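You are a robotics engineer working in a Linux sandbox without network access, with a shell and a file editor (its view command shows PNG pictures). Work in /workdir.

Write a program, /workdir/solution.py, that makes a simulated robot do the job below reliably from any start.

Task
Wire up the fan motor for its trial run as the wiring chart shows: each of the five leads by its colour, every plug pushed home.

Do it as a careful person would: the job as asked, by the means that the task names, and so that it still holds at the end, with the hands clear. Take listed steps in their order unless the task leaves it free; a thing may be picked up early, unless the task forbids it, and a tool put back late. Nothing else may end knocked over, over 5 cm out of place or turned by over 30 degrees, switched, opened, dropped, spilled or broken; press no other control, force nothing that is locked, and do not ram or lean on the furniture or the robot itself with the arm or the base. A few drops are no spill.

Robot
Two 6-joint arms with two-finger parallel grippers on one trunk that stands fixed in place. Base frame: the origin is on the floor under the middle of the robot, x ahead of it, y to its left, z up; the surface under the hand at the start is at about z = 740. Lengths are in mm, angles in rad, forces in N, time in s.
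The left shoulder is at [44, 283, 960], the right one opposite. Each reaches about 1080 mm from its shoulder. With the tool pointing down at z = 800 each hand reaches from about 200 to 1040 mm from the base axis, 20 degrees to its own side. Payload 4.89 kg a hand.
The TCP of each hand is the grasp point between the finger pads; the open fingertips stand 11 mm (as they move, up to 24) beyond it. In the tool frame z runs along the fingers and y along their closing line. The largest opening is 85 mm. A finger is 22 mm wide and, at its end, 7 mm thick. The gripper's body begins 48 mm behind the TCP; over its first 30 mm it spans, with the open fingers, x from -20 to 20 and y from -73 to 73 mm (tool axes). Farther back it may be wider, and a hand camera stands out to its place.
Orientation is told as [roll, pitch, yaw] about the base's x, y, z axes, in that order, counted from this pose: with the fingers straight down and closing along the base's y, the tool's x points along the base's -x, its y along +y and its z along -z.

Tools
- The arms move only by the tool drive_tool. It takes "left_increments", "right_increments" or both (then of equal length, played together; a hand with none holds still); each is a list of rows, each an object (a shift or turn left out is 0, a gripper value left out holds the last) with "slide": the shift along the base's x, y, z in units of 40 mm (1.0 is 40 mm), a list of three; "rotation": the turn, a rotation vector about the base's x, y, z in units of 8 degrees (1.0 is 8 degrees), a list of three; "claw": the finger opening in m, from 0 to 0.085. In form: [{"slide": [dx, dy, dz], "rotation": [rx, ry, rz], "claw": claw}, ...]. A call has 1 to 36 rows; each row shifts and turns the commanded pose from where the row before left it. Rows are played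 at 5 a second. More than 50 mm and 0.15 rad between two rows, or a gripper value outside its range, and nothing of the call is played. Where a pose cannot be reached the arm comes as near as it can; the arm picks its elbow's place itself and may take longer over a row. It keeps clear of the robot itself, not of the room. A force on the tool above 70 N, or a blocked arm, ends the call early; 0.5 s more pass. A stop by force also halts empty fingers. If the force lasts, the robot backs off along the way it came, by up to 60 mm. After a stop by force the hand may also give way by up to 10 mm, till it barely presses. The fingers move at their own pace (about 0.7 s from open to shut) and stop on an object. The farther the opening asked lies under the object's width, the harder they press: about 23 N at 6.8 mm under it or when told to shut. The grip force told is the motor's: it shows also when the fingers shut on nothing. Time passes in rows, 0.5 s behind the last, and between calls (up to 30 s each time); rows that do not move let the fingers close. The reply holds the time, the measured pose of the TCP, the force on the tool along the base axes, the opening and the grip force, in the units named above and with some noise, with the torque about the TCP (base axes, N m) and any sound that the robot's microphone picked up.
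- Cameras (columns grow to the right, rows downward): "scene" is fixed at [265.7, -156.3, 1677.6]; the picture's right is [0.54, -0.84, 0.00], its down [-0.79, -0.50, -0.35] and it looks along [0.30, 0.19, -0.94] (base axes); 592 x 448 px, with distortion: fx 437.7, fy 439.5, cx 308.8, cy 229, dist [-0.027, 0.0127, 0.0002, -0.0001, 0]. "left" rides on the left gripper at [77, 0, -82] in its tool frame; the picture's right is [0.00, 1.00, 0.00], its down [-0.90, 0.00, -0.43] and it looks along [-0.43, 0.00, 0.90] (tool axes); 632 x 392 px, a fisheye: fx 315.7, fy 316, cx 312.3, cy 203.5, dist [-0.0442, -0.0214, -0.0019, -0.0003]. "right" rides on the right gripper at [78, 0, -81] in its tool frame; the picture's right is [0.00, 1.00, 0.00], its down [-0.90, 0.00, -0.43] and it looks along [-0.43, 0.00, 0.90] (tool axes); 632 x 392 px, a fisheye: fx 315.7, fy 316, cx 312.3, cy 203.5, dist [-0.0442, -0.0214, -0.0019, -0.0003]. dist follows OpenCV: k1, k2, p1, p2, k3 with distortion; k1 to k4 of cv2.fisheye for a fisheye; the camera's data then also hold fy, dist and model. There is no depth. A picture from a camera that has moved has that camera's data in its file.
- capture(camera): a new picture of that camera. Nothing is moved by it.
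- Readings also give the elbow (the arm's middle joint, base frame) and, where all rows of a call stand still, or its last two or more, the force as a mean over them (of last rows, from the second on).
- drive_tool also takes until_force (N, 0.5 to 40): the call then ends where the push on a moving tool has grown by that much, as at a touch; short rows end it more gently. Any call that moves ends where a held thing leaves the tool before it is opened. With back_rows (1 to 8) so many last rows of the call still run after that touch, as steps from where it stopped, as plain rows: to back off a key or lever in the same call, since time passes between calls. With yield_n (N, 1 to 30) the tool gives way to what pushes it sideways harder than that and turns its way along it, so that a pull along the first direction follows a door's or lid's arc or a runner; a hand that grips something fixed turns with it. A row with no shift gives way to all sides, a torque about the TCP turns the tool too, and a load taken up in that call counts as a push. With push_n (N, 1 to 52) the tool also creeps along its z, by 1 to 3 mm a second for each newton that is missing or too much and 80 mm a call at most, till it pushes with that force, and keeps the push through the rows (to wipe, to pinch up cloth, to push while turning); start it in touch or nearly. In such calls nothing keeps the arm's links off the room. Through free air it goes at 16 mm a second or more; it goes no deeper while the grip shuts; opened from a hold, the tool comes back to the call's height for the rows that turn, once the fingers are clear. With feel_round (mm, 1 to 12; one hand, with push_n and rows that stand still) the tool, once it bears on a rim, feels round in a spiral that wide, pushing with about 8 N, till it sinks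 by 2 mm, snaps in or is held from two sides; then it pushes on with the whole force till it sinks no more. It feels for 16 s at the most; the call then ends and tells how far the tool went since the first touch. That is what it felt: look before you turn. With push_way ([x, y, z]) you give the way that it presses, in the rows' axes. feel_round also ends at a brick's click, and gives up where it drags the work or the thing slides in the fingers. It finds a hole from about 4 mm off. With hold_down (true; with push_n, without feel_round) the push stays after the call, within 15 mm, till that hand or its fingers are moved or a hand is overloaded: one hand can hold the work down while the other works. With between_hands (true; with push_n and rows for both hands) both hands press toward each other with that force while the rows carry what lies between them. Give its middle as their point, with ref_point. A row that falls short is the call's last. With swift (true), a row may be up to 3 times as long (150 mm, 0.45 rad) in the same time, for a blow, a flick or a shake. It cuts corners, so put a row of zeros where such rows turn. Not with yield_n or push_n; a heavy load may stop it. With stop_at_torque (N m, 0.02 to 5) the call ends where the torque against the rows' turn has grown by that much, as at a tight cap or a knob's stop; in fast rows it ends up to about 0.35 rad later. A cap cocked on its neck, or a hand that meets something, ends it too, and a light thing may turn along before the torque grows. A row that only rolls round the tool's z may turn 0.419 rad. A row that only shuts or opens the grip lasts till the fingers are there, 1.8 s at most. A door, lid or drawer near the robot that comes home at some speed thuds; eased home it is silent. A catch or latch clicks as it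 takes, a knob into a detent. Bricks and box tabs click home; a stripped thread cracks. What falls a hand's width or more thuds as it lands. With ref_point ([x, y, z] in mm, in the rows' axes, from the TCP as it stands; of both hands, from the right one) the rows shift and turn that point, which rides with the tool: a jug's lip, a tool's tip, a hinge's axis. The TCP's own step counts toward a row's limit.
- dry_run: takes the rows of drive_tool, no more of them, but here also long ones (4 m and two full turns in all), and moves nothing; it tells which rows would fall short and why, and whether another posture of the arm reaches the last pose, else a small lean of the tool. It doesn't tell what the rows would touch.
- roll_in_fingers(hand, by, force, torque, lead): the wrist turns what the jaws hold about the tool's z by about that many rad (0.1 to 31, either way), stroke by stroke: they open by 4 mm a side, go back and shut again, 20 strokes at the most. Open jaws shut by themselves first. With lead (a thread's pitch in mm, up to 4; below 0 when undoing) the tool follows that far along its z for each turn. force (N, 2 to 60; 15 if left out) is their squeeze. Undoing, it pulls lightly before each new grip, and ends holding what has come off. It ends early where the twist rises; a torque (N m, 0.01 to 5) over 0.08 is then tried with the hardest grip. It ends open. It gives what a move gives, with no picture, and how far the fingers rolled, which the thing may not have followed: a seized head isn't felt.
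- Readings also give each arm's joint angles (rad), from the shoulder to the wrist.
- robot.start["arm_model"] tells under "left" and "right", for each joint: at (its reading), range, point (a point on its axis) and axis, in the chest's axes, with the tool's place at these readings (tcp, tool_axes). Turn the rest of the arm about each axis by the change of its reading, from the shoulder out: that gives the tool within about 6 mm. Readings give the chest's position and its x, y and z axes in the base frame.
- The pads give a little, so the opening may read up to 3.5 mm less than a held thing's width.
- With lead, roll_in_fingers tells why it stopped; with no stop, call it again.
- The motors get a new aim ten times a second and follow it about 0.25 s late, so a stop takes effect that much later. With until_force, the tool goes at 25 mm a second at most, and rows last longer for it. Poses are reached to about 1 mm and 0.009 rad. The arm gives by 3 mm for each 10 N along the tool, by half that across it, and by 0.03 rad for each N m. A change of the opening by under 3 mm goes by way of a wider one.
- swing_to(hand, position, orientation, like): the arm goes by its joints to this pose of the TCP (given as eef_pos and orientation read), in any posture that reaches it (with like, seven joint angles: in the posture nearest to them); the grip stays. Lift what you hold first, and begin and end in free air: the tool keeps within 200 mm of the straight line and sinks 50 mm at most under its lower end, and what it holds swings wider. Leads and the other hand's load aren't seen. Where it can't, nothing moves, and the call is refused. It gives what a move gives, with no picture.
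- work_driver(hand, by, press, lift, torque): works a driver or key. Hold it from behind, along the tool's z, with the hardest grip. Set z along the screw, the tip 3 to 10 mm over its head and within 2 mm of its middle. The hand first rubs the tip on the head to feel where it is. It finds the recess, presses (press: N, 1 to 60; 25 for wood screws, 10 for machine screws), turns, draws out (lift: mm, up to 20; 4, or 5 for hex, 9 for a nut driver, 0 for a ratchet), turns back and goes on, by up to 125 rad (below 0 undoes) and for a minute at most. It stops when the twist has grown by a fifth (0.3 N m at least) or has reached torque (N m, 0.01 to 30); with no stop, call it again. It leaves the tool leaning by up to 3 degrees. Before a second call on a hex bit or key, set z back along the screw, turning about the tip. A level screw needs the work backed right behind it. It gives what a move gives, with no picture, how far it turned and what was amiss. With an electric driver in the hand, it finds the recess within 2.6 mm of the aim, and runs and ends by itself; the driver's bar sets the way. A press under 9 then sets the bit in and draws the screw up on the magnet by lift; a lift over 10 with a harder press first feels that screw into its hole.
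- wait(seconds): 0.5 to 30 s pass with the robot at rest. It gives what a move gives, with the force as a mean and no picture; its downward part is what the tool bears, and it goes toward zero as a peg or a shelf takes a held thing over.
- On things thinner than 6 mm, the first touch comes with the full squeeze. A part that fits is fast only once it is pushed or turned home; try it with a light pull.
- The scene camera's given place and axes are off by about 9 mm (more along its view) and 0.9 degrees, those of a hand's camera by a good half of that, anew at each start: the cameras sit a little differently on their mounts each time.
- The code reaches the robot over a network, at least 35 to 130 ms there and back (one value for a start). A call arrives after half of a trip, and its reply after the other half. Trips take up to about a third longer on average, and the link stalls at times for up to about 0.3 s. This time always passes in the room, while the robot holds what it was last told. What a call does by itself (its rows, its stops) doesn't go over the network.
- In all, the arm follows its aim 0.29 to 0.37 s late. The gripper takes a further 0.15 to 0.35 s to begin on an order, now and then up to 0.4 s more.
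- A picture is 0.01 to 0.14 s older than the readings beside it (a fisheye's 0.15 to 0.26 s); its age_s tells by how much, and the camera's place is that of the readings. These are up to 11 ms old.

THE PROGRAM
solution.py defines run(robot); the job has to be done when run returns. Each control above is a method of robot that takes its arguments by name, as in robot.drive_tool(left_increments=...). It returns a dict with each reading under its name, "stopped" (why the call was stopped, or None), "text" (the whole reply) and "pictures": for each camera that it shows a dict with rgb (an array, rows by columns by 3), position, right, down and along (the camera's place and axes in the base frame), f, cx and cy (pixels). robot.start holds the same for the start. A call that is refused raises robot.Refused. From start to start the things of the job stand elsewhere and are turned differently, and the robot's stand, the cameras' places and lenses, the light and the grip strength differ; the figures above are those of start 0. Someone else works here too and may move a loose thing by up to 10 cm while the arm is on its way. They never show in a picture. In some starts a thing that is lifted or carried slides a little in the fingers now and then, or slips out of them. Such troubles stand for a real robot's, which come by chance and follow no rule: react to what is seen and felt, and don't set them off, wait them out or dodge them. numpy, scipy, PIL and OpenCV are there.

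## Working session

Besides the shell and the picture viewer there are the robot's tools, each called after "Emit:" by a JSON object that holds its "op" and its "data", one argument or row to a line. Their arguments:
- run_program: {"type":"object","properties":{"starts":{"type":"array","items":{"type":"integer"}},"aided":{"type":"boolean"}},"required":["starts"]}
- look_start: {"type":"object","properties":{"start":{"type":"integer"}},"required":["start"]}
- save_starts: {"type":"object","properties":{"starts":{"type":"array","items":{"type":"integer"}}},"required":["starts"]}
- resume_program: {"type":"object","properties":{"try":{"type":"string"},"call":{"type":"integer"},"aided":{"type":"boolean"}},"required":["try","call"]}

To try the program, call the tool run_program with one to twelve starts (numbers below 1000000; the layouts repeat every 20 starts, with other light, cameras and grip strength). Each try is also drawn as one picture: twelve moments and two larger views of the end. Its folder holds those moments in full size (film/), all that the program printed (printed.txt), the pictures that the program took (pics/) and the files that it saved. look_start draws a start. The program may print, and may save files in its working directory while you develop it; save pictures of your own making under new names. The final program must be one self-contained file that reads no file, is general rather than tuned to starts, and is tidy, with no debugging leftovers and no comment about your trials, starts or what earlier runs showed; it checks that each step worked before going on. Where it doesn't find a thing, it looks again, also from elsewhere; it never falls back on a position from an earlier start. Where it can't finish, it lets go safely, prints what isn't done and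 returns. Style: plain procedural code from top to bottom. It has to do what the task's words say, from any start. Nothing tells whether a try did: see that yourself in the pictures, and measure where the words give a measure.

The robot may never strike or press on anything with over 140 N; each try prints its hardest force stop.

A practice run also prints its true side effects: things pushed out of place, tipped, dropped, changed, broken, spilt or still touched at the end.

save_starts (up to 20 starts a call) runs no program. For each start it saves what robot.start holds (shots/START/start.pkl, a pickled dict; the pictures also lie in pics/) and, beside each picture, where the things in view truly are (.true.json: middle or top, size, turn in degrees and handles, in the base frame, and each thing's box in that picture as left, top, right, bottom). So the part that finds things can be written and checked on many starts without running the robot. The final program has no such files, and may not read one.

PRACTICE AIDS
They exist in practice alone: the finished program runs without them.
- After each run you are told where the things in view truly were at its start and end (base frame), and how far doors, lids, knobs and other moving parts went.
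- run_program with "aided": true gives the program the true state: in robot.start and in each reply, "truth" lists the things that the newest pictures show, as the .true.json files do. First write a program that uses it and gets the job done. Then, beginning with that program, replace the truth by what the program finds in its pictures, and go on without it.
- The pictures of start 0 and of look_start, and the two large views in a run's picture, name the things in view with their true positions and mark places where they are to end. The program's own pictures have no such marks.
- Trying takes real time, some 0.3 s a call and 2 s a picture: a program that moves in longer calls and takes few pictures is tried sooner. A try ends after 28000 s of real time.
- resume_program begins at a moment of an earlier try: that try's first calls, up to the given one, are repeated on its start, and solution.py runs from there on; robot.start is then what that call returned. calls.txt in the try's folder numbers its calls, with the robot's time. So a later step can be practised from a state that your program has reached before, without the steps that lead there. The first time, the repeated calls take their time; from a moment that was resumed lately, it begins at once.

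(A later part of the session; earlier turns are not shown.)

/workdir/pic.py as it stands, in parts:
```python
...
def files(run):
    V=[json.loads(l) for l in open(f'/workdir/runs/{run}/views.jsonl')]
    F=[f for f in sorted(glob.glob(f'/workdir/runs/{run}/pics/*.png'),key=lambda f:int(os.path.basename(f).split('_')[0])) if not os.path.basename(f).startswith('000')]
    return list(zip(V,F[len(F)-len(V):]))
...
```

```bash
cd /workdir && cat src/c_see.py
```

```text
# ---------------------------------------------------------------- pictures

def make_view(picture, mount):
    """A picture with its camera's place and axes, corrected for how it sits on its mount."""
    axes = np.array([picture["right"], picture["down"], picture["along"]], float)
    return SimpleNamespace(
        picture=picture, place=np.asarray(picture["position"]) + mount[:3] @ axes,
        axes=Rotation.from_rotvec(mount[3:] / 100).as_matrix() @ axes)


def look(job, hand):
    """A view from the hand's camera, taken once the hand is at rest."""
    drive(job, hand, still(1))
    view = make_view(job.robot.capture(camera=hand)["pictures"][hand], job.mount[hand])
    pose = pose_of(job, hand)
    view.tcp, view.tool = pose[:3], turn_of(pose).as_matrix() * [-1, 1, -1]
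    view.opening = job.reading[hand + "_grip_width"]
    return view


def project(view, points):
    """The pixels at which base-frame points appear."""
    picture = view.picture
    x, y, z = np.moveaxis((points - view.place) @ view.axes.T, -1, 0)
    k = picture.get("dist", np.zeros(5))
    if picture.get("model") == "fisheye":
        radius = np.maximum(np.hypot(x, y), 1e-9)
        angle = np.minimum(np.arctan2(radius, z), 1.3)
        scale = angle * np.polyval([k[3], k[2], k[1], k[0], 1], angle ** 2) / radius
    else:
        z = np.maximum(z, 1e-3)
        scale = np.polyval([k[4], k[1], k[0], 1], np.minimum((x * x + y * y) / z ** 2, 4)) / z
    return np.stack([picture["f"] * x * scale + picture["cx"],
                     picture.get("fy", picture["f"]) * y * scale + picture["cy"]], -1)


def sample(view, image, points):
    """The image's values at base-frame points; 0 outside the picture."""
    pixels = project(view, points).astype(np.float32).reshape(len(points), -1, 2)
    values = cv2.remap(image, pixels[..., 0], pixels[..., 1], cv2.INTER_LINEAR)
    return values.reshape(points.shape[:-1] + image.shape[2:])


def grid(centre, first_axis, first, second_axis, second):
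    return centre + first[:, None, None] * first_axis + second[None, :, None] * second_axis


def free_pixels(view):
    """Where the picture shows the room: inside the lens circle and short of the fingertips."""
    rgb = view.picture["rgb"]
    lit = ndimage.binary_erosion(cv2.blur(rgb.max(2), (9, 9)) > 12, iterations=8, border_value=1)
    tips = view.tcp + view.tool @ [14.0, 0.0, FINGERTIP + 2 - max(0.0, view.opening - 45) / 4]
    lit[int(project(view, tips)[1]):] = False
    return lit


def half_height(strength, least):
    """A map that falls off where a colour has half its strength nearby, so blur adds no width."""
    return ramp(strength / np.maximum(ndimage.maximum_filter(strength, 9), least), 0.3, 0.7)


def classify(job, view):
    """Adds a map (0 to 1) of each lead's colour to the view.

    Colours are taken relative to the wood, which cancels the light and the camera's cast.
    """
    view.free = free_pixels(view).astype(np.float32)
    rgb = cv2.GaussianBlur(view.picture["rgb"].astype(np.float32), (0, 0), 0.6) + 4
    bench = grid(on_bench(job, 0, 0, 0), heading(job.yaw), np.arange(-480.0, -10, 3),
                 heading(job.yaw + np.pi / 2), np.arange(-370.0, 370, 3))
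    near = np.linalg.norm((bench - view.place)[..., :2], axis=-1) < view.place[2] - job.origin[2]
    wood = sample(view, rgb, bench)[near & (sample(view, view.free, bench) > 0.99)]
    if len(wood) < 100:
        wood = rgb[view.free > 0]
    red, green, blue = np.moveaxis(rgb / np.median(wood, 0), -1, 0)
    warm, cool = np.log(red / green), np.log(blue / red)
    bare = ((np.abs(warm) < 0.07) & (np.abs(cool) < 0.09)) * view.free
    light = (cv2.blur(green * bare, (81, 81)) + 0.02) / (cv2.blur(bare, (81, 81)) + 0.02)
    grey = ramp(cool, 0.06, 0.16) * ramp(cool, 0.75, 0.55) * ramp(warm, 0.08, 0.0)
    view.colours = {
        "red": half_height((red - green) / light * ramp(warm, 0.15, 0.3), 0.55),
        "yellow": half_height((green - blue) / light * ramp(warm, 0.42, 0.28), 0.55),
        "blue": half_height((blue - red) / light * ramp(cool, 0.45, 0.7), 0.9),
        "white": ramp(blue / light, 1.25, 1.9) * grey,
    }
    dark = ramp(blue / light, 1.0, 0.65) * grey
    sheen = ndimage.maximum_filter(ndimage.minimum_filter(dark, 3), 9) * grey
    view.colours["black"] = np.maximum(dark, sheen)


# ---------------------------------------------------------------- sockets

def brightness(view):
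    return np.log(view.picture["rgb"].max(2).astype(np.float32) + 6)


def dark_discs(view):
    """Places at socket height, as x + iy, where an upright dark disc of a socket's size shows."""
    points = grid((BENCH_Z + SOCKET_Z) * UP, heading(0), np.arange(500.0, 1000, 1.5),
                  heading(np.pi / 2), np.arange(-480.0, 480, 1.5))
    image = brightness(view)
    ring = [np.array([0, np.cos(a), np.sin(a)]) for a in np.arange(8) * np.pi / 4]
    inside = np.sort([sample(view, image, points + 5.3 * way) for way in ring], 0)[-2]
    around = np.sort([sample(view, image, points + 12.0 * way) for way in ring], 0)[1]
    contrast = cv2.GaussianBlur(around - inside, (0, 0), 1.0)
    peaks = (contrast == ndimage.maximum_filter(contrast, 15)) & (contrast > 0.15)
    best = points[peaks][np.argsort(-contrast[peaks])[:20]]
    return best[:, 0] + 1j * best[:, 1]


def match_socket_row(view):
    """Rough places of the ten sockets and the yaw of their row, or None."""
    discs = dark_discs(view)
    best, found = 6.5, None
    for one, other in itertools.permutations(discs, 2):
        for a, b in itertools.combinations(range(len(SOCKETS)), 2):
            turn = (one - other) / (1j * (SOCKET_Y[a] - SOCKET_Y[b]))
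            if b - a < 3 or abs(abs(turn) - 1) > 0.15 or abs(np.angle(turn)) > 0.45:
                continue
            row = one + turn * 1j * (SOCKET_Y - SOCKET_Y[a])
            score = ramp(np.abs(row[:, None] - discs).min(1), 9, 3).sum()
            if score > best:
                places = np.stack([row.real, row.imag, np.full(len(row), BENCH_Z + SOCKET_Z)], 1)
                best, found = score, (places, np.angle(turn))
    return found


def socket_pixels(view, places, yaw, reach):
    """The pixel of the middle of each empty socket that shows within reach of its place."""
    step, left, image = 0.25, heading(yaw + np.pi / 2), brightness(view)
    span = np.arange(-12, 12.1, step)
    disc = ramp(np.hypot(span[:, None], span), 7.1, 8.6).astype(np.float32)
    span = np.arange(-12 - reach, 12.1 + reach, step)
    found = {}
    for socket, place in enumerate(places):
        ray = place - view.place
        if ray @ heading(yaw) < 0.4 * np.linalg.norm(ray):
            continue
        patch = sample(view, image, grid(place, UP, span, left, span))
        match = cv2.matchTemplate(patch, disc, cv2.TM_CCOEFF_NORMED)
        i, j = np.unravel_index(match.argmax(), match.shape)
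        if match[i, j] > 0.75 and 0 < min(i, j) and max(i, j) < len(match) - 1:
            up, over = [step * (index + (a - c) / (2 * (a - 2 * b + c))) - reach for index, (a, b, c)
                        in ((i, match[i - 1:i + 2, j]), (j, match[i, j - 1:j + 2]))]
            found[socket] = project(view, place + up * UP + over * left)
    return found


def adjust(job, sightings):
    """Fits the socket row and both camera mounts to all sightings; gives the error in pixels."""
    def apply(values):
        job.origin, job.yaw = values[:3], values[3] / 100
        job.mount = {"left": values[4:10], "right": values[10:]}

    def errors(values):
        apply(values)
        terms = [values[4:] * np.tile([0.04, 0.04, 0.04, 0.25, 0.25, 0.25], 2)]
        for hand, picture, pixels in sightings:
            places = np.array([socket_place(job, socket) for socket in pixels])
            seen = project(make_view(picture, job.mount[hand]), places)
            terms.append((seen - list(pixels.values())).ravel())
        return np.concatenate(terms)

    guess = np.r_[job.origin, job.yaw * 100, job.mount["left"], job.mount["right"]]
    fit = least_squares(errors, guess, loss="soft_l1", f_scale=0.5)
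    apply(fit.x)
    return np.median(np.abs(fit.fun[12:]))


# ---------------------------------------------------------------- plugs

def patch(along, across):
    """Sample points of a rectangle in a plug's own axes, as along + i across."""
    return (np.linspace(*along)[:, None] + 1j * np.linspace(*across)).ravel()


def mirrored(points):
    return np.r_[points, points.conj()]


BODY = patch((-14, 14, 9), (-5, 5, 5))
FLANKS = mirrored(patch((-13, 13, 7), (8.5, 11, 2)))
ENDS = mirrored(np.r_[patch((-22, -17, 4), (5.5, 7.5, 2)), patch((17, 22, 4), (4.5, 6.5, 2))])
TAIL = patch((-30, -17, 6), (0, 0, 1))


def map_values(image, points):
    """The values of a map with one cell per mm at points given as row + i column."""
    return ndimage.map_coordinates(image, [points.real, points.imag], order=1)


def fit_plug(image, centre):
    """The best fit of a plug's outline near a cell of a colour map: score, middle, direction.

    A plug has its cable at the back; what runs on at both ends is only cable.
    """
    angle = 0.0
    for shift, swing, turns in ((7.5, np.pi, 25), (2.5, 0.2, 7), (0.9, 0.06, 7)):
        centres = centre + patch((-shift, shift, 7), (-shift, shift, 7))
        angles = angle + np.linspace(-swing, swing, turns)
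        body, flanks, ends, tail = [
            map_values(image, centres[:, None, None] + np.exp(1j * angles)[:, None] * part).mean(2)
            for part in (BODY, FLANKS, ENDS, TAIL)]
        score = body - 0.6 * flanks - 0.6 * ends + 0.15 * (tail - 1)
        i, j = np.unravel_index(score.argmax(), score.shape)
        centre, angle = centres[i], angles[j]
    arcs = np.arange(18.0, 52, 2)[:, None] * np.exp(1j * np.linspace(-0.45, 0.45, 41))
    arcs[:6] = np.abs(arcs[:6]) + 1j * np.linspace(-1.5, 1.5, 41)
    ahead, behind = [map_values(image, centre + way * np.exp(1j * angle) * arcs).max(1)
                     for way in (1, -1)]
    through = min(ahead[9:].mean(), behind[9:].mean())
    return score[i, j] - 0.25 * through, centre, angle + np.pi * (ahead.sum() > behind.sum())


def room_beside(view, colour, place, yaw):
    """How far from a plug's axis the bench is free for a finger, to its left and to its right."""
    across, along = np.arange(0, 30.1, 0.5), np.arange(-18.0, 24)
    room = []
    for way in (1, -1):
        points = grid(place, heading(yaw + way * np.pi / 2), across, heading(yaw), along)
        hits = np.zeros(len(across), bool)
        for name, image in view.colours.items():
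            margin = 11.0 if name == colour else 9.5 if name in ("black", "white") else 0.0
            solid = ndimage.binary_opening(sample(view, image, points) > 0.55, np.ones((5, 3)))
            hits |= solid.any(1) & (across >= margin)
        room.append(across[hits.argmax()] if hits.any() else across[-1])
    return room


def in_socket(job, view, colour, place):
    """Whether what shows at this place on the bench is a plug up in its socket."""
    camera, seen = from_bench(job, view.place), from_bench(job, place)
    x, y, _ = camera + (seen - camera) * (SOCKET_Z - camera[2]) / (seen[2] - camera[2])
    return any(socket in job.plugged and x > -45 and abs(y - SOCKET_Y[socket]) < 13
               for socket in WIRING[colour])


def find_plugs(job, view):
    """The plugs that lie loose on the bench in a classified view."""
    ahead, left = heading(job.yaw), heading(job.yaw + np.pi / 2)
    half = 0.85 * (view.place[2] - job.origin[2])
    corner = from_bench(job, view.place)[:2] - half
    span = np.arange(2 * half)
    points = grid(on_bench(job, *corner, PLUG_RADIUS), ahead, span, left, span)
    usable = sample(view, view.free, points) > 0.99
    inner = ndimage.distance_transform_edt(usable) > 20
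    x, y = corner[0] + span[:, None], corner[1] + span
    usable &= (x < -2) & (np.abs(y) < 395) | (x < -270)
    disc = cv2.getStructuringElement(cv2.MORPH_ELLIPSE, (13, 13)).astype(np.float32)
    plugs = []
    for colour in WIRING:
        image = sample(view, view.colours[colour], points) * usable
        image = cv2.morphologyEx(image, cv2.MORPH_CLOSE, np.ones((5, 5)))
        thick = cv2.GaussianBlur(cv2.filter2D(image, -1, disc / disc.sum()), (0, 0), 2)
        peaks = (thick == ndimage.maximum_filter(thick, 17)) & (thick > 0.55) & inner
        fits = [fit_plug(image, complex(*cell)) for cell in np.argwhere(peaks)[:60]]
        taken = []
        for score, centre, angle in sorted(fits, key=lambda fit: -fit[0]):
            if score < 0.55 or any(abs(centre - other) < 12 for other in taken):
                continue
            taken.append(centre)
            place = on_bench(job, corner[0] + centre.real, corner[1] + centre.imag, PLUG_RADIUS)
            if map_values(inner, np.array([centre]))[0] and not in_socket(job, view, colour, place):
                yaw = wrap(job.yaw + angle)
                plugs.append(SimpleNamespace(colour=colour, place=place, yaw=yaw, score=score,
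                                             room=room_beside(view, colour, place, yaw)))
    return plugs


def find_shoulder(view, colour, expected, yaw):
    """How far ahead of its expected place the rear of a level plug's body shows, or None.

    Seen from behind, the outline of the rear face is its lower part, below the cable.
    """
    along = np.arange(-26.0, 22, 0.25)
    points = grid(expected - 5.2 * UP, heading(yaw), along,
                  heading(yaw + np.pi / 2), np.arange(-11.0, 11.1, 0.25))
    width = sample(view, view.colours[colour], points).sum(1) * 0.25
    step = np.r_[-np.ones(20), 0, np.ones(20)] / 20
    rise = ndimage.correlate1d(np.clip(width, 5.5, 12.0), step, mode="nearest")
    edge = rise.argmax()
    return along[edge] if rise[edge] > 2.5 and 20 < edge < len(along) - 20 else None
```

```bash
cd /workdir && cat src/d_job.py
```

```text
# ---------------------------------------------------------------- looking round

def first_sight(job, hand):
    """Looks ahead from several places until the row of sockets shows."""
    for x, y, z in ((540, 90, 930), (600, 30, 920), (480, 170, 960), (640, 150, 920), (440, 0, 930)):
        travel(job, hand, np.array([x, y * SIDE[hand], z, 0.0, -0.55, 0.0]), opening=OPEN)
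        view = look(job, hand)
        row = match_socket_row(view)
        if row and len(pixels := socket_pixels(view, *row, reach=8)) >= 5:
            return row, (hand, view.picture, pixels)
    raise Mishap("the sockets were not found")


def survey(job):
    """Measures the row of sockets and the mounts of both hand cameras."""
    sightings = []
    for hand, side in SIDE.items():
        (places, yaw), sighting = first_sight(job, hand)
        if not sightings:
            job.origin, job.yaw = places.mean(0) - SOCKET_Z * UP, yaw
        sightings.append(sighting)
        error = adjust(job, sightings)
        for x, y, z, *angles in ((-100, 200, 125, 0.3 * side, -0.25, -0.5 * side),
                                 (-100, 50, 125, -0.3 * side, -0.25, 0.5 * side),
                                 (-50, 160, 115, 0.0, 0.0, 0.0)):
            travel(job, hand, bench_pose(job, x, y * side, z, *angles))
            view = look(job, hand)
            places = [socket_place(job, socket) for socket in range(len(SOCKETS))]
            if pixels := socket_pixels(view, places, job.yaw, reach=9):
                sightings.append((hand, view.picture, pixels))
                error = adjust(job, sightings)
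        if error > 0.6:
            raise Mishap("the views of the sockets do not agree")


def look_down(job, hand, x, y, height):
    """The loose plugs in view with the camera at that height over a place on the bench."""
    pose = drawn_in(hand, bench_pose(job, x + 59, y, height - 96, pitch=0.2))
    travel(job, hand, pose, opening=OPEN, within=15)
    view = look(job, hand)
    classify(job, view)
    return find_plugs(job, view)


def scan(job):
    """Notes where the plugs of the leads that are still loose lie in front of the boxes."""
    hand = job.at_work or "left"
    plugs = [plug for y in (140, -125) for plug in look_down(job, hand, -125, y * SIDE[hand], 345)]
    for colour in WIRING:
        places = []
        for plug in sorted(plugs, key=lambda plug: -plug.score):
            place = from_bench(job, plug.place)
            if (plug.colour == colour and plug.score > 0.65
                    and all(np.linalg.norm(place - other) > 12 for other in places)):
                places.append(place)
        if places:
            job.last_seen[colour] = places[:2]


def viewpoints(job, colour):
    """Where to look for a lead's plugs: first where it was last, then all over the bench."""
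    last = np.mean(job.last_seen.get(colour, [[-125.0, 0.0, 0.0]]), 0)
    yield min(last[0], -100), last[1], 290
    for xs, ys, height in (((-125, -290, -440), (160, -160), 350),
                           ((-90, -220, -360), (290, 0, -290), 270)):
        for x, y in sorted(itertools.product(xs, ys),
                           key=lambda spot: (spot[1] * last[1] < 0, np.hypot(*(spot - last[:2])))):
            yield x, y, height


# ---------------------------------------------------------------- what to do next

def empty_sockets(job, colour):
    return [socket for socket in WIRING[colour] if socket not in job.plugged]


def finished_leads(job):
    return [colour for colour in WIRING if not empty_sockets(job, colour)]


def cover(place, loops):
    """How far (0 to 1) a place on the bench lies under the loops of these finished leads."""
    x, y, _ = place
    spans = [SOCKET_Y[list(WIRING[colour])] for colour in loops]
    return (x > -235) * ramp(min((max(y - left, right - y) for left, right in spans), default=99),
                             42, 22)


def choose_step(job, leads):
    """The next lead to handle, and whether it is only to be set aside.

    A plug under a finished loop cannot be lifted without tugging at that loop. So the leads are
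    put in the order that covers the fewest plugs, and those still in the way are set aside first.
    """
    def cost(plan):
        aside, order = plan
        total = sum(2.0 + job.mishaps[colour] for colour in aside)
        for rank, colour in enumerate(aside + order):
            loops = finished_leads(job) + list(order[:max(0, rank - len(aside))])
            covers = [cover(place, loops) for place in job.last_seen.get(colour, [])] or [0.0]
            begun = len(empty_sockets(job, colour)) == 1
            total += 12 * min(covers) + 3 * max(covers) + rank * (2 * begun - job.mishaps[colour])
        return total

    movable = [colour for colour in leads
               if len(empty_sockets(job, colour)) == 2 and colour not in job.aside.values()]
    plans = [(aside, order) for count in range(len(SIDE) - len(job.aside) + 1)
             for aside in itertools.permutations(movable, count)
             for order in itertools.permutations(sorted(set(leads) - set(aside)))]
    aside, order = min(plans, key=cost)
    return (aside + order)[0], bool(aside)


# ---------------------------------------------------------------- taking a plug

def usual_hand(colour):
    return "left" if SOCKET_Y[list(WIRING[colour])].mean() > 0 else "right"


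def merit(job, plug):
    """Over 1 for a plug that is clearly seen, lies free and has given no trouble."""
    failures = sum(np.linalg.norm(plug.place - place) < 20 for place in job.failed_at)
    return (ramp(plug.score, 0.5, 0.75) + ramp(min(plug.room), 11, 24) - 0.6 * failures
            - 0.6 * cover(from_bench(job, plug.place), finished_leads(job))
            + 0.2 * reaches(usual_hand(plug.colour), plug.place) - 0.7)


def choose_plug(job, colour, hand):
    """Looks for the lead's loose plugs, and gives the one that is best to take."""
    plugs = []
    for count, (x, y, height) in enumerate(viewpoints(job, colour)):
        if y * SIDE[hand] < -170:
            hand = "left" if y > 0 else "right"
        plugs += [plug for plug in look_down(job, hand, x, y, height) if plug.colour == colour]
        best = max(plugs, key=lambda plug: merit(job, plug), default=None)
        if best and (merit(job, best) > 0.9 or count >= 1 and best.score > 0.65):
            return best
    if not plugs:
        raise Mishap(f"no loose {colour} plug was found")
    return best


def grip_pose(plug, yaw, height):
    place = plug.place - (GRIP_DEPTH - PLUG_BODY / 2) * heading(plug.yaw)
    return np.r_[place + (height - PLUG_RADIUS) * UP, 0.0, 0.0, yaw]


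def look_closely(job, hand, plug, yaw):
    """Hovers over the plug until it shows right under the hand; gives it and the hand's yaw."""
    for _ in range(3):
        travel(job, hand, shifted(grip_pose(plug, yaw, HOVER), 12 * heading(yaw)), opening=AJAR)
        view = look(job, hand)
        classify(job, view)
        near = min((other for other in find_plugs(job, view) if other.colour == plug.colour),
                   key=lambda other: np.linalg.norm(other.place - plug.place), default=None)
        if near is None or abs(turn := wrap(near.yaw - plug.yaw)) > 0.7:
            break
        moved, plug, yaw = np.linalg.norm(near.place - plug.place), near, yaw + turn
        if moved < 12 and abs(turn) < 0.2:
            return plug, yaw
    raise Mishap(f"the {plug.colour} plug is not where it was")


def take(job, hand, plug, yaw):
    """Grips a plug that lies on the bench and lifts it a little."""
    job.tried_at = plug.place
    plug, yaw = look_closely(job, hand, plug, yaw)
    room = min(plug.room)
    clearance = 1.2 if room >= 17 else 4.6
    pose = grip_pose(plug, yaw, FINGERTIP + clearance)
    move(job, hand, shifted(pose, 45 * UP), shifted(pose, 17 * UP), within=1.2,
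         opening=np.clip(2 * (room - 9), 19, AJAR))
    shift(job, hand, pose[:3] - pose_of(job, hand)[:3], until_force=7)
    if pose_of(job, hand)[2] > pose[2] + 5.5 - clearance + 1:
        raise Mishap(f"something is in the way beside the {plug.colour} plug")
    set_fingers(job, hand, 0)
    if not holds_plug(job, hand) or job.reading[hand + "_grip_width"] > 14.2:
        raise Mishap(f"the {plug.colour} plug was not gripped cleanly")
    job.held = SimpleNamespace(hand=hand, colour=plug.colour, taken_at=pose_of(job, hand))


def put_down(job, pose):
    """Lays the held plug on the bench and leaves it."""
    hand = job.held.hand
    move(job, hand, shifted(pose, 70 * UP), shifted(pose, 20 * UP), step=30)
    shift(job, hand, -19 * UP, until_force=7)
    job.last_seen[job.held.colour] = [from_bench(job, pose[:3])]
    job.held = None
    set_fingers(job, hand, AJAR)


def let_go(job):
    """After a mishap: puts a held plug back where it lay, and raises the open hand."""
    hand = job.at_work
    if hand is None:
        return
    try:
        if job.held:
            now = pose_of(job, hand)
            if now[2] < job.origin[2] + HOVER:
                move(job, hand, shifted(now, -20 * heading(job.yaw)),
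                     shifted(now, 60 * UP - 30 * heading(job.yaw)), step=20, within=15)
            put_down(job, job.held.taken_at)
    except Mishap as mishap:
        print(f"Could not put the plug back: {mishap}.")
    job.held = None
    set_fingers(job, hand, AJAR)
    shift(job, hand, max(0.0, job.origin[2] + HOVER - pose_of(job, hand)[2]) * UP, step=20)


# ---------------------------------------------------------------- carrying

def hang_and_lay(job, landing, end, end_yaw):
    """Lifts the held lead clear of the others, sets its far plug down at one place on the bench
    and lays it out from there to another, over which the hand stops."""
    hand, start = job.held.hand, job.held.taken_at
    move(job, hand, *[drawn_in(hand, shifted(start, rise * UP))
                      for rise in np.linspace(40, HANG_HEIGHT - FINGERTIP, 6)], step=30, within=15)
    way = np.subtract(end, landing)
    yaw = np.arctan2(way[1], way[0])
    under = landing + HANG_BACK * heading(yaw)[:2]
    lay = [bench_pose(job, *(under + share * (end - under)), height,
                      yaw=yaw + (end_yaw - yaw) * ramp(share, 0.65, 1))
           for share, height in ((0, HANG_HEIGHT), (0.03, 385), (0.36, 320), (0.64, 240),
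                                 (0.85, 165), (1, 105))]
    move(job, hand, lay[0], step=30, within=15)
    drive(job, hand, still(5))
    job.last_seen[job.held.colour] = [np.r_[under, 0.0]]
    move(job, hand, *lay[1:], step=22, within=15)


def swing_round(job, anchor, goal):
    """Carries the held plug to a pose on an arc that keeps the lead slack from its other end."""
    start, fixed = job.held.taken_at, socket_place(job, anchor)
    outward = np.sign(from_bench(job, goal[:3])[1] - SOCKET_Y[anchor]) * heading(job.yaw + np.pi / 2)
    bow = min(1.0, abs(goal[5] - start[5]) / 2.5)
    arc = [shifted(start, 35 * UP)]
    for share in np.linspace(0.1, 1, 10):
        pose = shifted(start + share * (goal - start),
                       np.sin(np.pi * share) * (45 * bow * outward + 55 * UP) + 55 * (1 - share) * UP)
        pose[:3] = fixed + (pose[:3] - fixed) * min(1, TETHER / np.linalg.norm(pose[:3] - fixed))
        arc.append(pose)
    move(job, job.held.hand, *arc, step=30, within=15)


# ---------------------------------------------------------------- plugging in

def push_of(job, hand):
    return -force_on(job, hand) @ heading(job.yaw)


def press_home(job, hand, home):
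    """Presses the plug in until it takes a firm push, eases off and lets go of it."""
    ahead = heading(job.yaw)
    shift(job, hand, ((home[:3] - pose_of(job, hand)[:3]) @ ahead + 5 - 0.3 * push_of(job, hand))
          * ahead, step=3)
    for _ in range(3):
        if push_of(job, hand) < 17:
            shift(job, hand, 2.5 * ahead)
    shift(job, hand, -0.3 * (push_of(job, hand) - 1) * ahead)
    job.held = None
    set_fingers(job, hand, AJAR)


def insert(job, socket):
    """Brings the held plug's pin into a socket and presses it home."""
    hand, colour, ahead = job.held.hand, job.held.colour, heading(job.yaw)
    height = job.held.taken_at[2] - job.origin[2] - PLUG_RADIUS + SOCKET_Z
    home = bench_pose(job, -GRIP_DEPTH, SOCKET_Y[socket], height)
    move(job, hand, shifted(home, -(PIN + 10) * ahead), step=20, within=0.9)
    view = look(job, hand)
    classify(job, view)
    rear = view.tcp - (PLUG_BODY - GRIP_DEPTH) * ahead - (height - SOCKET_Z) * UP
    slip = find_shoulder(view, colour, rear, job.yaw)
    if slip is None or abs(slip) > 3.5:
        raise Mishap(f"the {colour} plug has shifted in the fingers")
    home = shifted(home, -slip * ahead)
    entered, job.snapped = shifted(home, -6 * ahead), False
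    if shift(job, hand, entered[:3] - pose_of(job, hand)[:3], step=3, until_force=13):
        if (home[:3] - pose_of(job, hand)[:3]) @ ahead > PIN - 6:
            drive(job, hand, still(3), push_n=14, push_way=ahead.tolist(), feel_round=8)
        if (home[:3] - pose_of(job, hand)[:3]) @ ahead > PIN - 6:
            raise Mishap(f"the {colour} plug did not find {SOCKETS[socket]}")
    job.plugged.add(socket)
    press_home(job, hand, home)
    check_plug(job, hand, colour, socket, doubtful=not job.snapped)


def gap_at(job, view, colour, socket):
    """How far a plug stands out of its socket in a classified view, or None if it is not seen."""
    rear = on_bench(job, -PLUG_BODY, SOCKET_Y[socket], SOCKET_Z)
    ahead = find_shoulder(view, colour, rear, job.yaw)
    return None if ahead is None else -ahead


def check_plug(job, hand, colour, socket, doubtful=False):
    """Looks whether a plug is home, presses it again if not, and forgets it if it is gone."""
    for _ in range(3):
        for x, y, z in ((-20, 0, 125), (0, 25, 135), (-35, -25, 115)):
            travel(job, hand, bench_pose(job, x, SOCKET_Y[socket] + y, z), opening=AJAR)
            view = look(job, hand)
            classify(job, view)
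            gap = gap_at(job, view, colour, socket)
            if gap is not None:
                break
        if gap is None or gap > PIN - 3:
            job.plugged.discard(socket)
            raise Mishap(f"the {colour} plug is not in {SOCKETS[socket]}")
        if gap < 2.0 and not doubtful:
            return
        doubtful = False
        home = bench_pose(job, -GRIP_DEPTH, SOCKET_Y[socket], SOCKET_Z + FINGERTIP - PLUG_RADIUS)
        grip = shifted(home, -gap * heading(job.yaw))
        move(job, hand, shifted(grip, 50 * UP), grip, step=15, within=1.0)
        set_fingers(job, hand, 0)
        press_home(job, hand, home)
    raise Mishap(f"the {colour} plug does not go home in {SOCKETS[socket]}")


def move_plug(job, plug, yaw, goal):
    """Shifts a plug that no hand can take all the way: it is gripped from whichever end the
    wrist allows, and laid down at the goal pose."""
    for hand, flip in itertools.product(SIDE, (0, np.pi, -np.pi)):
        if all(reaches(hand, place) and wrist_allows(hand, place, angle + flip)
               for place, angle in ((plug.place, yaw), (goal[:3], goal[5]))):
            take(job, hand, plug, yaw + flip)
            move(job, hand, shifted(job.held.taken_at, 70 * UP), step=25)
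            put_down(job, goal + [0, 0, 0, 0, 0, flip])
            return
    raise Mishap(f"the {plug.colour} plug is out of reach")


def fits(job, hand, plug, yaw, socket):
    return (reaches(hand, plug.place) and wrist_allows(hand, plug.place, yaw)
            and reaches(hand, on_bench(job, -GRIP_DEPTH, SOCKET_Y[socket], 0)))


def plug_first_end(job, plug):
    """Each hand starts with the socket on its own side, which suits its wrist for the second."""
    for hand in sorted(SIDE, key=lambda hand: hand != usual_hand(plug.colour)):
        socket = WIRING[plug.colour][hand == "right"]
        if fits(job, hand, plug, plug.yaw, socket):
            take(job, hand, plug, plug.yaw)
            y = SOCKET_Y[socket]
            hang_and_lay(job, (-415, y - 140 * SIDE[hand]), (-62, y), 0.0)
            insert(job, socket)
            return
    x, y, _ = from_bench(job, plug.place)
    yaw = np.clip(wrap(plug.yaw - job.yaw), -1.5, 1.5)
    move_plug(job, plug, plug.yaw, bench_pose(job, min(x, -200), 0.6 * y, FINGERTIP + 1, yaw=yaw))


def plug_second_end(job, plug, anchor, socket):
    """The plug is turned toward its socket's side, so that the lead ends in a plain loop."""
    side = np.sign(SOCKET_Y[socket] - SOCKET_Y[anchor])
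    yaw = job.yaw + side * ((side * (plug.yaw - job.yaw) + 1.3) % (2 * np.pi) - 1.3)
    for hand in sorted(SIDE, key=lambda hand: SIDE[hand] * side):
        if fits(job, hand, plug, yaw, socket):
            take(job, hand, plug, yaw)
            swing_round(job, anchor, bench_pose(job, -60, SOCKET_Y[socket], 105))
            insert(job, socket)
            return
    goal = bench_pose(job, -320, SOCKET_Y[anchor] + 130 * side, FINGERTIP + 1, yaw=2.2 * side)
    move_plug(job, plug, yaw, goal)


# ---------------------------------------------------------------- the job

def set_aside(job, colour):
    """Lays a lead in a free near corner of the bench until its turn comes."""
    hands = sorted(set(SIDE) - set(job.aside), key=lambda hand: hand != usual_hand(colour))
    plug = choose_plug(job, colour, hands[0])
    for hand in hands:
        if reaches(hand, plug.place) and wrist_allows(hand, plug.place, plug.yaw):
            side = SIDE[hand]
            take(job, hand, plug, plug.yaw)
            hang_and_lay(job, (-425, 530 * side), (-305, 255 * side), -1.1 * side)
            put_down(job, bench_pose(job, -300, 245 * side, job.held.taken_at[2] - job.origin[2],
                                     yaw=-1.1 * side))
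            job.aside[hand] = colour
            return
    raise Mishap(f"the {colour} lead cannot be set aside")


def wire(job, colour):
    """Plugs in both ends of a lead."""
    job.aside = {hand: other for hand, other in job.aside.items() if other != colour}
    for _ in range(5):
        empty = empty_sockets(job, colour)
        if len(empty) == 2:
            plug_first_end(job, choose_plug(job, colour, usual_hand(colour)))
        elif empty:
            plug_second_end(job, choose_plug(job, colour, job.at_work or usual_hand(colour)),
                            sum(WIRING[colour]) - empty[0], empty[0])
    if empty_sockets(job, colour):
        raise Mishap(f"the {colour} plug could not be brought round")


def attempt(job, step, *arguments):
    """Runs a step; after a mishap, says so and lets go. Gives whether it worked."""
    job.tried_at = None
    try:
        step(job, *arguments)
        return True
    except Mishap as mishap:
        print(f"Trouble: {mishap}.")
        if job.tried_at is not None:
            job.failed_at.append(job.tried_at)
        let_go(job)
        return False


def wire_all(job):
    """Works through the leads until each is plugged in or has failed too often."""
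    for _ in range(40):
        leads = [colour for colour in WIRING
                 if empty_sockets(job, colour) and job.mishaps[colour] < 8]
        if not leads:
            return
        if len(set(leads) - set(job.aside.values())) > 1 or job.aside:
            attempt(job, scan)
        colour, aside = choose_step(job, leads)
        if not attempt(job, set_aside if aside else wire, colour):
            job.mishaps[colour] += 1


def check_all(job):
    """The sockets whose plugs are seen to be home."""
    colours = {socket: colour for colour in WIRING for socket in WIRING[colour]}
    return {socket for socket in sorted(job.plugged, reverse=job.at_work == "right")
            if attempt(job, check_plug, "left" if SOCKET_Y[socket] > 0 else "right",
                       colours[socket], socket)}


def run(robot):
    job = SimpleNamespace(
        robot=robot, reading=robot.start, snapped=False, at_work="right", held=None,
        origin=BENCH_Z * UP, yaw=0.0, mount={hand: np.zeros(6) for hand in SIDE},
        last_seen={}, aside={}, plugged=set(), mishaps=dict.fromkeys(WIRING, 0), failed_at=[])
    home = set()
    if attempt(job, survey) or attempt(job, survey):
        for _ in range(3):
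            wire_all(job)
            home = check_all(job)
            if len(home) == len(SOCKETS):
                break
    if job.at_work:
        attempt(job, park, job.at_work)
    for colour, sockets in WIRING.items():
        for socket in set(sockets) - home:
            print(f"Not done: the {colour} lead is not home in {SOCKETS[socket]}.")
    if len(home) == len(SOCKETS):
        print("All five leads are plugged home as the chart shows.")
```

```bash
cd /workdir && cat dev/hooks.py build.py pic.py; ls runs | head -50
```

```text
# ======== dev hooks
import json as _json, time as _time, traceback as _tb
np.set_printoptions(precision=1, suppress=True, linewidth=200)
_LOG = open('log.txt', 'w', buffering=1); _RD = open('views.jsonl', 'w', buffering=1)
_S = SimpleNamespace(depth=0, job=None, n=0, t=0, truth=None)
def _log(*a): print('  ' * _S.depth + ' '.join(str(x) for x in a), file=_LOG)
def _fmt(x):
    if isinstance(x, SimpleNamespace) and hasattr(x, 'room'):
        return f'<{x.colour} {from_bench(_S.job, x.place)[:2]} {np.degrees(x.yaw):.0f}d s{x.score:.2f} r{x.room[0]:.0f}/{x.room[1]:.0f}>'
    if isinstance(x, SimpleNamespace): return ''
    if isinstance(x, (list, tuple)): return '[' + ' '.join(_fmt(y) for y in x) + ']'
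    if isinstance(x, (float, np.floating)): return f'{x:.2f}'
    return str(x)
def _trace(name, args=True, result=False):
    fn = globals()[name]
    def wrapped(*a, **k):
        if a and hasattr(a[0], 'robot'): _S.job = a[0]
        if args: _log(f'> {name}', *[_fmt(x) for x in a[1:]], f'#{_S.n} t={_S.t}')
        _S.depth += 1
        try: r = fn(*a, **k)
        except Mishap as m:
            if not hasattr(m, 'said'): m.said = 1; _log('!! MISHAP', m, f'#{_S.n}')
            raise
        finally: _S.depth -= 1
        if result: _log(f'= {name}', _fmt(r))
        return r
    globals()[name] = wrapped
for _n in 'survey wire set_aside scan take put_down let_go hang_and_lay swing_round insert press_home check_plug move_plug look_down'.split(): _trace(_n)
for _n in 'find_plugs find_shoulder choose_step choose_plug adjust'.split(): _trace(_n, False, True)
class _Robot:
    def __init__(s, r): s._r = r; s.start = r.start; s.Refused = r.Refused; s.last = r.start
    def drive_tool(s, **k):
        r = s._r.drive_tool(**k); _S.n += 1; s.last = r; _S.t = r['t']
        h = 'left' if 'left_increments' in k else 'right'
        rows = k[h + '_increments']
        extra = [x for x in r['text'].split('\n') if not x.startswith(('left', 'right', 't:', 'chest'))]
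        opt = {a: b for a, b in k.items() if 'incr' not in a and a != 'push_way'}
        p = np.array(r[h + '_eef_pos']); p = from_bench(_S.job, p) if _S.job else p
        if len(rows) > 1 or extra:
            _log(f". #{_S.n} {h[0]}{len(rows)} p={p} yaw={r[h + '_orientation'][2]:.2f} F={r[h + '_contact_force']} w={r[h + '_grip_width']} {opt or ''} {(r['stopped'] or '')[:110]} {[e[:160] for e in extra if not e.startswith('stopped')] or ''}")
        return r
    def capture(s, camera):
        r = s._r.capture(camera=camera); _S.n += 1; job = _S.job
        _RD.write(_json.dumps(dict(n=_S.n, hand=camera, reading={k: v for k, v in s.last.items() if k.startswith(camera)}, origin=list(job.origin), yaw=job.yaw,
                                   mount=list(job.mount[camera]), plugged=sorted(job.plugged), truth=r.get('truth'))) + '\n')
        if r.get('truth') and job.held:
            for t in r['truth']:
                if t['name'] == job.held.colour + ' plug' and np.linalg.norm(np.array(t['centre']) - s.last[camera + '_eef_pos']) < 50:
                    _log('T held', np.array(t['centre']) - s.last[camera + '_eef_pos'], t['yaw'], t['tilt'])
        return r
_run = run
def run(robot):
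    t0 = _time.time()
    try: _run(_Robot(robot))
    except Exception: _log(_tb.format_exc()); print(_tb.format_exc()[-600:])
    j = _S.job; _log('origin', j.origin, j.yaw, j.mount)
    print(f'sim {_S.t} real {_time.time() - t0:.0f} calls {_S.n}')
import sys,glob
s=''.join(open(f).read() for f in sorted(glob.glob('/workdir/src/*.py')))
if sys.argv[1]!='final':
    s+=open('/workdir/dev/hooks.py').read()
    for f in sys.argv[2:]: s+=open(f).read()
open('/workdir/solution.py','w').write(s)
compile(s,'solution.py','exec'); print(len(s.split('\n')),'lines')
import sys,glob,json,subprocess,os
# pic.py run cols scale n1 n2 | a-b ...   (my call numbers; nearest capture at or before)
def files(run):
    V=[json.loads(l) for l in open(f'/workdir/runs/{run}/views.jsonl')]
    F=[f for f in sorted(glob.glob(f'/workdir/runs/{run}/pics/*.png'),key=lambda f:int(os.path.basename(f).split('_')[0])) if not os.path.basename(f).startswith('000')]
    return list(zip(V,F[len(F)-len(V):]))
if __name__=='__main__':
    import cv2,numpy as np
    VF=files(sys.argv[1]); out=[]
    for a in sys.argv[4:]:
        if '-' in a: lo,hi=map(int,a.split('-')); out+=[x for x in VF if lo<=x[0]['n']<=hi]
        else: out.append([x for x in VF if x[0]['n']<=int(a)][-1])
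    cols,sc=int(sys.argv[2]),float(sys.argv[3]); ims=[]
    for v,f in out:
        im=cv2.resize(cv2.imread(f),None,fx=sc,fy=sc,interpolation=cv2.INTER_CUBIC if sc>=1 else cv2.INTER_AREA); cv2.putText(im,f"#{v['n']} {v['hand'][0]}",(3,14),0,.5,(255,0,255),1); ims.append(im)
    while len(ims)%cols: ims.append(np.zeros_like(ims[0]))
    cv2.imwrite('/workdir/v/a.png',np.vstack([np.hstack(ims[k:k+cols]) for k in range(0,len(ims),cols)]))
002_start0
003_start0
003_start14
003_start17
003_start18
003_start7
003_start8
004_start0
005_start0
006_start0
006_start14
007_start0
007_start1
007_start2
007_start3
007_start4
007_start5
```

```bash
cd /workdir && for s in 0 1 2 3 4 5; do echo "== $s"; grep -E "T held|MISHAP|= find_shoulder|> insert|> hang|> swing" runs/007_start$s/log.txt | awk '/> hang/{k="H"} /> swing/{k="S"} /> insert/{ins=1} /T held/{printf "%s %s", k, $0; getline; print $0} /MISHAP/{print}' | sed 's/  */ /g' | cut -c1-150; done
```

```text
== 0
H T held [ 5.7 -0.3 -19.7] -90.0 91 = find_shoulder 0.25
S T held [ 5.1 0.2 -18.4] -90.0 90 = find_shoulder -1.00
H T held [ 5. -0.3 -18.9] -90.0 89 = find_shoulder -0.50
S T held [ 5.8 0. -19.1] -90.0 90 = find_shoulder -0.25
H T held [ 4.1 0. -19.7] -90.0 108 = find_shoulder -2.50
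 !! MISHAP the black plug did not find supply NEUT #206
H T held [ 4.1 -0.6 -18.3] -90.0 87 = find_shoulder -1.00
S T held [ 6. -0.5 -19.4] -90.0 89 = find_shoulder 0.25
H T held [ 5.8 -0.1 -22.4] -90.0 111 = find_shoulder -2.75
 !! MISHAP the black plug is not in supply NEUT #303
H T held [ 6.4 -0.1 -18.7] -90.0 90 = find_shoulder 0.50
S T held [ 6.1 0. -17.2] -90.0 92 = find_shoulder -0.25
 !! MISHAP the left hand met something #375
 !! MISHAP the left hand met something #388
 !! MISHAP the left hand did not get to its place #404
 !! MISHAP the left hand did not get to its place #420
 !! MISHAP the left hand did not get to its place #436
 !! MISHAP the left hand did not get to its place #452
== 1
 !! MISHAP the right hand did not get to its place #34
H T held [ 5.7 -0.3 -18.1] -90.0 90 = find_shoulder 1.25
S T held [ 5.3 -0.1 -17.8] -90.0 90 = find_shoulder -0.75
H T held [ 5.3 0.2 -18.4] -90.0 90 = find_shoulder -0.75
S T held [ 7.8 0. -18.4] -90.0 90 = find_shoulder 1.75
H T held [ 5.9 0.3 -21.6] -90.0 91 = find_shoulder -0.75
S T held [ 5.5 -0.2 -17.9] -90.0 90 = find_shoulder -0.25
H T held [ 6.5 0.4 -17.6] -90.0 92 = find_shoulder 1.25
S T held [ 4.4 0. -19.7] -90.0 90 = find_shoulder -1.00
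 !! MISHAP something is in the way beside the white plug #278
H T held [ 6.1 -0.3 -23.7] -90.0 92 = find_shoulder 1.25
S T held [ 6.5 0.2 -17.4] -90.0 90 = find_shoulder 1.50
== 2
H T held [ 6.1 0. -19.3] -90.0 90 = find_shoulder 0.25
S T held [ 6.2 -0.2 -19.7] -90.0 90 = find_shoulder 0.50
H T held [ 5.3 0.3 -20.9] -90.0 90 = find_shoulder 1.00
S T held [ 6.2 -0.5 -19.8] -90.0 90 = find_shoulder 0.50
H T held [ 6.1 -0.1 -19.4] -90.0 90 = find_shoulder 0.00
S T held [ 7.9 0. -18.3] -90.0 91 = find_shoulder 2.25
H T held [ 7.4 -0.1 -18.9] -91.0 88 = find_shoulder 1.25
S T held [ 6.9 -0.2 -19.9] -90.0 90 = find_shoulder 0.50
H T held [ 4.5 0.5 -17.4] -90.0 88 = find_shoulder -0.75
S T held [ 7.3 -0.1 -18.5] -90.0 90 = find_shoulder 1.25
== 3
H T held [ 6.6 -0.2 -17.3] -90.0 90 = find_shoulder 1.25
S T held [ 7.2 -0.2 -18. ] -89.0 90 = find_shoulder 1.50
H T held [ 4.7 0.4 -20.1] -90.0 90 = find_shoulder -0.25
S T held [ 5.3 0.2 -17.9] -90.0 90 = find_shoulder 0.50
H T held [ 7. -0.6 -18.6] -90.0 91 = find_shoulder 2.00
S T held [ 6.9 0.5 -17.4] -90.0 90 = find_shoulder 2.25
H T held [ 5.6 -0.6 -16.9] -91.0 88 = find_shoulder 0.25
S T held [ 5.7 0.1 -19.6] -90.0 90 = find_shoulder 0.50
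H T held [ 7.1 0.1 -17.4] -90.0 89 = find_shoulder 2.25
S T held [ 5.4 -0.3 -19.5] -90.0 90 = find_shoulder 0.25
== 4
H T held [ 5.3 -0.1 -18.5] -90.0 90 = find_shoulder -0.50
S T held [ 5.3 0. -19. ] -90.0 90 = find_shoulder -0.50
H T held [ 5.5 0.3 -18.5] -90.0 90 = find_shoulder 0.75
S T held [ 5.2 0.3 -20.2] -89.0 91 = find_shoulder -0.50
H T held [ 6.5 0.7 -19.1] -90.0 92 = find_shoulder 1.75
S T held [ 5.1 -0.4 -18.5] -90.0 91 = find_shoulder -0.25
H T held [ 5.8 0.4 -17. ] -91.0 88 = find_shoulder -0.50
S T held [ 4.9 -0.1 -23.5] -87.0 117 = find_shoulder -4.75
 !! MISHAP the red plug has shifted in the fingers #294
S T held [ 6. -0.1 -18.7] -90.0 90 = find_shoulder -0.75
H T held [ 5.5 0.1 -18. ] -90.0 89 = find_shoulder -0.25
S T held [ 6.4 0.2 -16.7] -90.0 93 = find_shoulder 0.00
== 5
H T held [ 5.1 -0.3 -17.3] -90.0 90 = find_shoulder -1.00
S T held [ 5.6 -0.1 -18.4] -90.0 90 = find_shoulder -0.50
H T held [ 3.8 0. -18.7] -90.0 90 = find_shoulder -1.00
S T held [ 5.3 -0.4 -18.5] -90.0 90 = find_shoulder 0.00
H T held [ 6.3 0.4 -18.5] -90.0 91 = find_shoulder 1.75
S T held [ 5.5 0.1 -19.9] -90.0 90 = find_shoulder 0.25
H T held [ 5.6 -0.3 -19.6] -91.0 89 = find_shoulder -0.75
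S T held [ 4.1 0.3 -18.8] -90.0 90 = find_shoulder -1.50
H T held [ 6.9 -0.4 -19.2] -90.0 89 = find_shoulder 1.50
S T held [ 6.5 -0.4 -18.1] -90.0 90 = find_shoulder 0.25
```

```bash
cd /workdir && grep -n -B14 -A12 "MISHAP" runs/007_start1/log.txt | sed 's/  */ /g' | cut -c1-230 | head -90
```

```text
16- . #21 r10 p=[-102.9 -48.1 126.5] yaw=-0.49 F=[-0.1, 0.1, -0.2] w=85.3 
17- = adjust 0.07
18- . #24 r6 p=[ -51. -157.7 113.9] yaw=-0.01 F=[-0.6, 0.1, 0.2] w=85.3 
19- = adjust 0.07
20-> scan #26 t=37.3
21- > look_down right -125 -140 345 #26 t=37.3
22- . #27 r5 p=[ -64.3 -140.7 249.5] yaw=0.00 F=[-0.4, 0.6, 0.5] w=85.3 
23- = find_plugs [<red [-110.1 76.3] -4d s0.92 r30/30> <red [-105.7 132.3] -4d s0.86 r30/30> <yellow [-73.5 -98. ] 16d s0.96 r30/30> <yellow [ -58.6 -152.5] 15d s0.93 r30/30> <blue [-160.8 -244. ] -31d s0.98 r30/30> <blue [-132.6 
24- > look_down right -125 125 345 #29 t=40.4
25- . #30 r7 p=[-77.3 74.3 249.3] yaw=0.00 F=[-0.2, -0.5, 0.6] w=85.3 
26- . #31 r2 p=[-78.9 76.8 249.4] yaw=0.00 F=[-0.3, 0.0, 0.7] w=85.3 
27- . #32 r2 p=[-79.6 79.5 248.5] yaw=0.00 F=[0.1, -0.5, -0.2] w=85.3 
28- . #33 r2 p=[-80. 81.2 248.3] yaw=0.00 F=[0.0, 0.4, -0.2] w=85.3 
29- . #34 r2 p=[-80.9 83.4 248.4] yaw=0.00 F=[-0.1, -0.5, 0.8] w=85.3 
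30: !! MISHAP the right hand did not get to its place #34
31-> let_go #34 t=47.5
32- . #35 r3 p=[-81. 83.4 248.5] yaw=0.00 F=[0.4, 0.4, -0.3] w=24.2 
33- . #36 r2 p=[-80.9 83.4 248.5] yaw=0.00 F=[-0.9, 0.2, -0.5] w=24.2 
34-= choose_step [black False]
35-> wire black #36 t=50.9
36- > look_down left -125.00 0.00 290 #36 t=50.9
37- . #37 r16 p=[-322.4 -475.5 310.8] yaw=0.00 F=[-0.7, 0.4, -0.4] w=24.2 
38- . #38 l12 p=[-68.7 -0.5 196.4] yaw=-0.00 F=[0.2, -0.1, 0.5] w=85.3 
39- = find_plugs [<red [-109.6 76. ] -5d s0.99 r30/30> <red [-104.7 131.9] -4d s0.97 r30/30> <yellow [-73.9 -98.1] 16d s0.96 r30/30> <yellow [ -58.5 -151.9] 16d s0.91 r30/30> <black [-63.3 218.9] 7d s0.88 r30/30> <blue [-131.8 -19
40- = choose_plug <black [-63.3 218.9] 7d s0.88 r30/30>
41- > take left <black [-63.3 218.9] 7d s0.88 r30/30> 0.11 #40 t=59.2
42- . #41 l7 p=[-49. 219.6 116. ] yaw=0.11 F=[2.0, -0.5, 0.2] w=24.2 
--
308-> wire white #266 t=436.9
309- > look_down right -100 -25.51 290 #266 t=436.9
310- . #267 r4 p=[-43.6 -26.6 193.3] yaw=0.01 F=[-0.8, -0.8, 1.1] w=85.2 
311- = find_plugs [<black [-84.1 -3.7] 55d s0.64 r10/11> <white [-63.6 -49.8] 30d s0.97 r10/30> <white [-91.8 -1.2] 31d s0.79 r30/10>]
312- > look_down right -125 -160 350 #269 t=439.6
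313- . #270 r5 p=[ -64.3 -159.6 255.6] yaw=0.01 F=[0.5, -0.5, -0.1] w=85.2 
314- = find_plugs [<black [-83.4 -0.7] 56d s0.71 r10/11> <white [-63.3 -49. ] 30d s0.97 r22/26> <white [-95. -1.7] 33d s0.75 r30/10>]
315- = choose_plug <white [-63.3 -49. ] 30d s0.97 r22/26>
316- > take right <white [-63.3 -49. ] 30d s0.97 r22/26> 0.52 #272 t=443.0
317- . #273 r6 p=[-56.3 -44. 111.5] yaw=0.52 F=[-0.5, -1.0, 0.4] w=24.5 
318- = find_plugs [<black [-80.2 1.2] 56d s0.67 r10/11> <white [-62.7 -49.2] 30d s0.99 r24/30> <white [-92.6 -0.6] 33d s0.84 r30/10>]
319- . #276 r3 p=[-64.1 -49.3 46. ] yaw=0.53 F=[1.4, -0.1, 3.8] w=25.0 
320- . #277 r2 p=[-64.6 -50. 43. ] yaw=0.53 F=[2.4, 0.6, 2.8] w=25.0 
321- . #278 r6 p=[-62.4 -48.7 32.8] yaw=0.53 F=[1.4, 1.7, 3.3] w=25.8 {'until_force': 7} stopped in row 6 (right hand): the force on the tool changed by as much as was asked; the commanded pose now l 
322: !! MISHAP something is in the way beside the white plug #278
323-> let_go #278 t=452.0
324- . #279 r3 p=[-62.1 -48.8 33.1] yaw=0.53 F=[1.6, 1.1, 4.9] w=25.3 
325- . #280 r6 p=[-63.1 -49.1 113.7] yaw=0.53 F=[0.1, 0.0, 0.0] w=24.3 
326-= choose_step [white False]
327-> wire white #280 t=456.1
328- > look_down right -100 -25.51 290 #280 t=456.1
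329- . #281 r6 p=[-40.4 -25.5 194.5] yaw=0.00 F=[-0.1, -0.3, -0.1] w=85.2 
330- = find_plugs [<black [-85.7 -11.2] 30d s0.62 r10/11> <white [-61.1 -53.4] 26d s0.97 r10/30> <white [-91.3 -0.7] 30d s0.90 r30/10>]
331- > look_down right -125 -160 350 #283 t=459.0
332- . #284 r5 p=[ -67.9 -162.5 254.3] yaw=0.00 F=[-0.4, -0.3, -0.1] w=85.2 
333- = find_plugs [<black [-86.9 -8. ] 39d s0.55 r10/11> <white [-60.9 -51.9] 29d s0.96 r13/23> <white [-91.4 0.6] 32d s0.86 r30/10>]
334- = choose_plug <white [-91.3 -0.7] 30d s0.90 r30/10>
```

```bash
cd /workdir && cat > held.py <<'E'
import sys,re,cv2,numpy as np
from pic import files
def helds(run):
    L=open(f'/workdir/runs/{run}/log.txt').read().split('\n'); out=[]
    for i,l in enumerate(L):
        if 'T held' in l:
            n=[int(m) for m in re.findall(r'#(\d+)',' '.join(L[max(0,i-4):i]))][-1]
            out.append((n,l.strip()))
    VF=files(run); res=[]
    for n,l in out:
        v,f=[x for x in VF if x[0]['n']>n][0]; res.append((v,f,l))
    return res
if __name__=='__main__':
    ims=[]
    for run in sys.argv[1:]:
        for v,f,l in helds(run):
            im=cv2.imread(f)[170:350,272:352]; im=cv2.resize(im,None,fx=2.2,fy=2.2,interpolation=cv2.INTER_CUBIC)
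            cv2.putText(im,f"{v['n']} {l.split()[-1]}",(3,14),0,.5,(255,0,255),2); ims.append(im)
    cols=10
    while len(ims)%cols: ims.append(np.zeros_like(ims[0]))
    cv2.imwrite('/workdir/v/a.png',np.vstack([np.hstack(ims[k:k+cols]) for k in range(0,len(ims),cols)]))
E
python3 held.py 007_start0 007_start4
```

```text
(no output)
```

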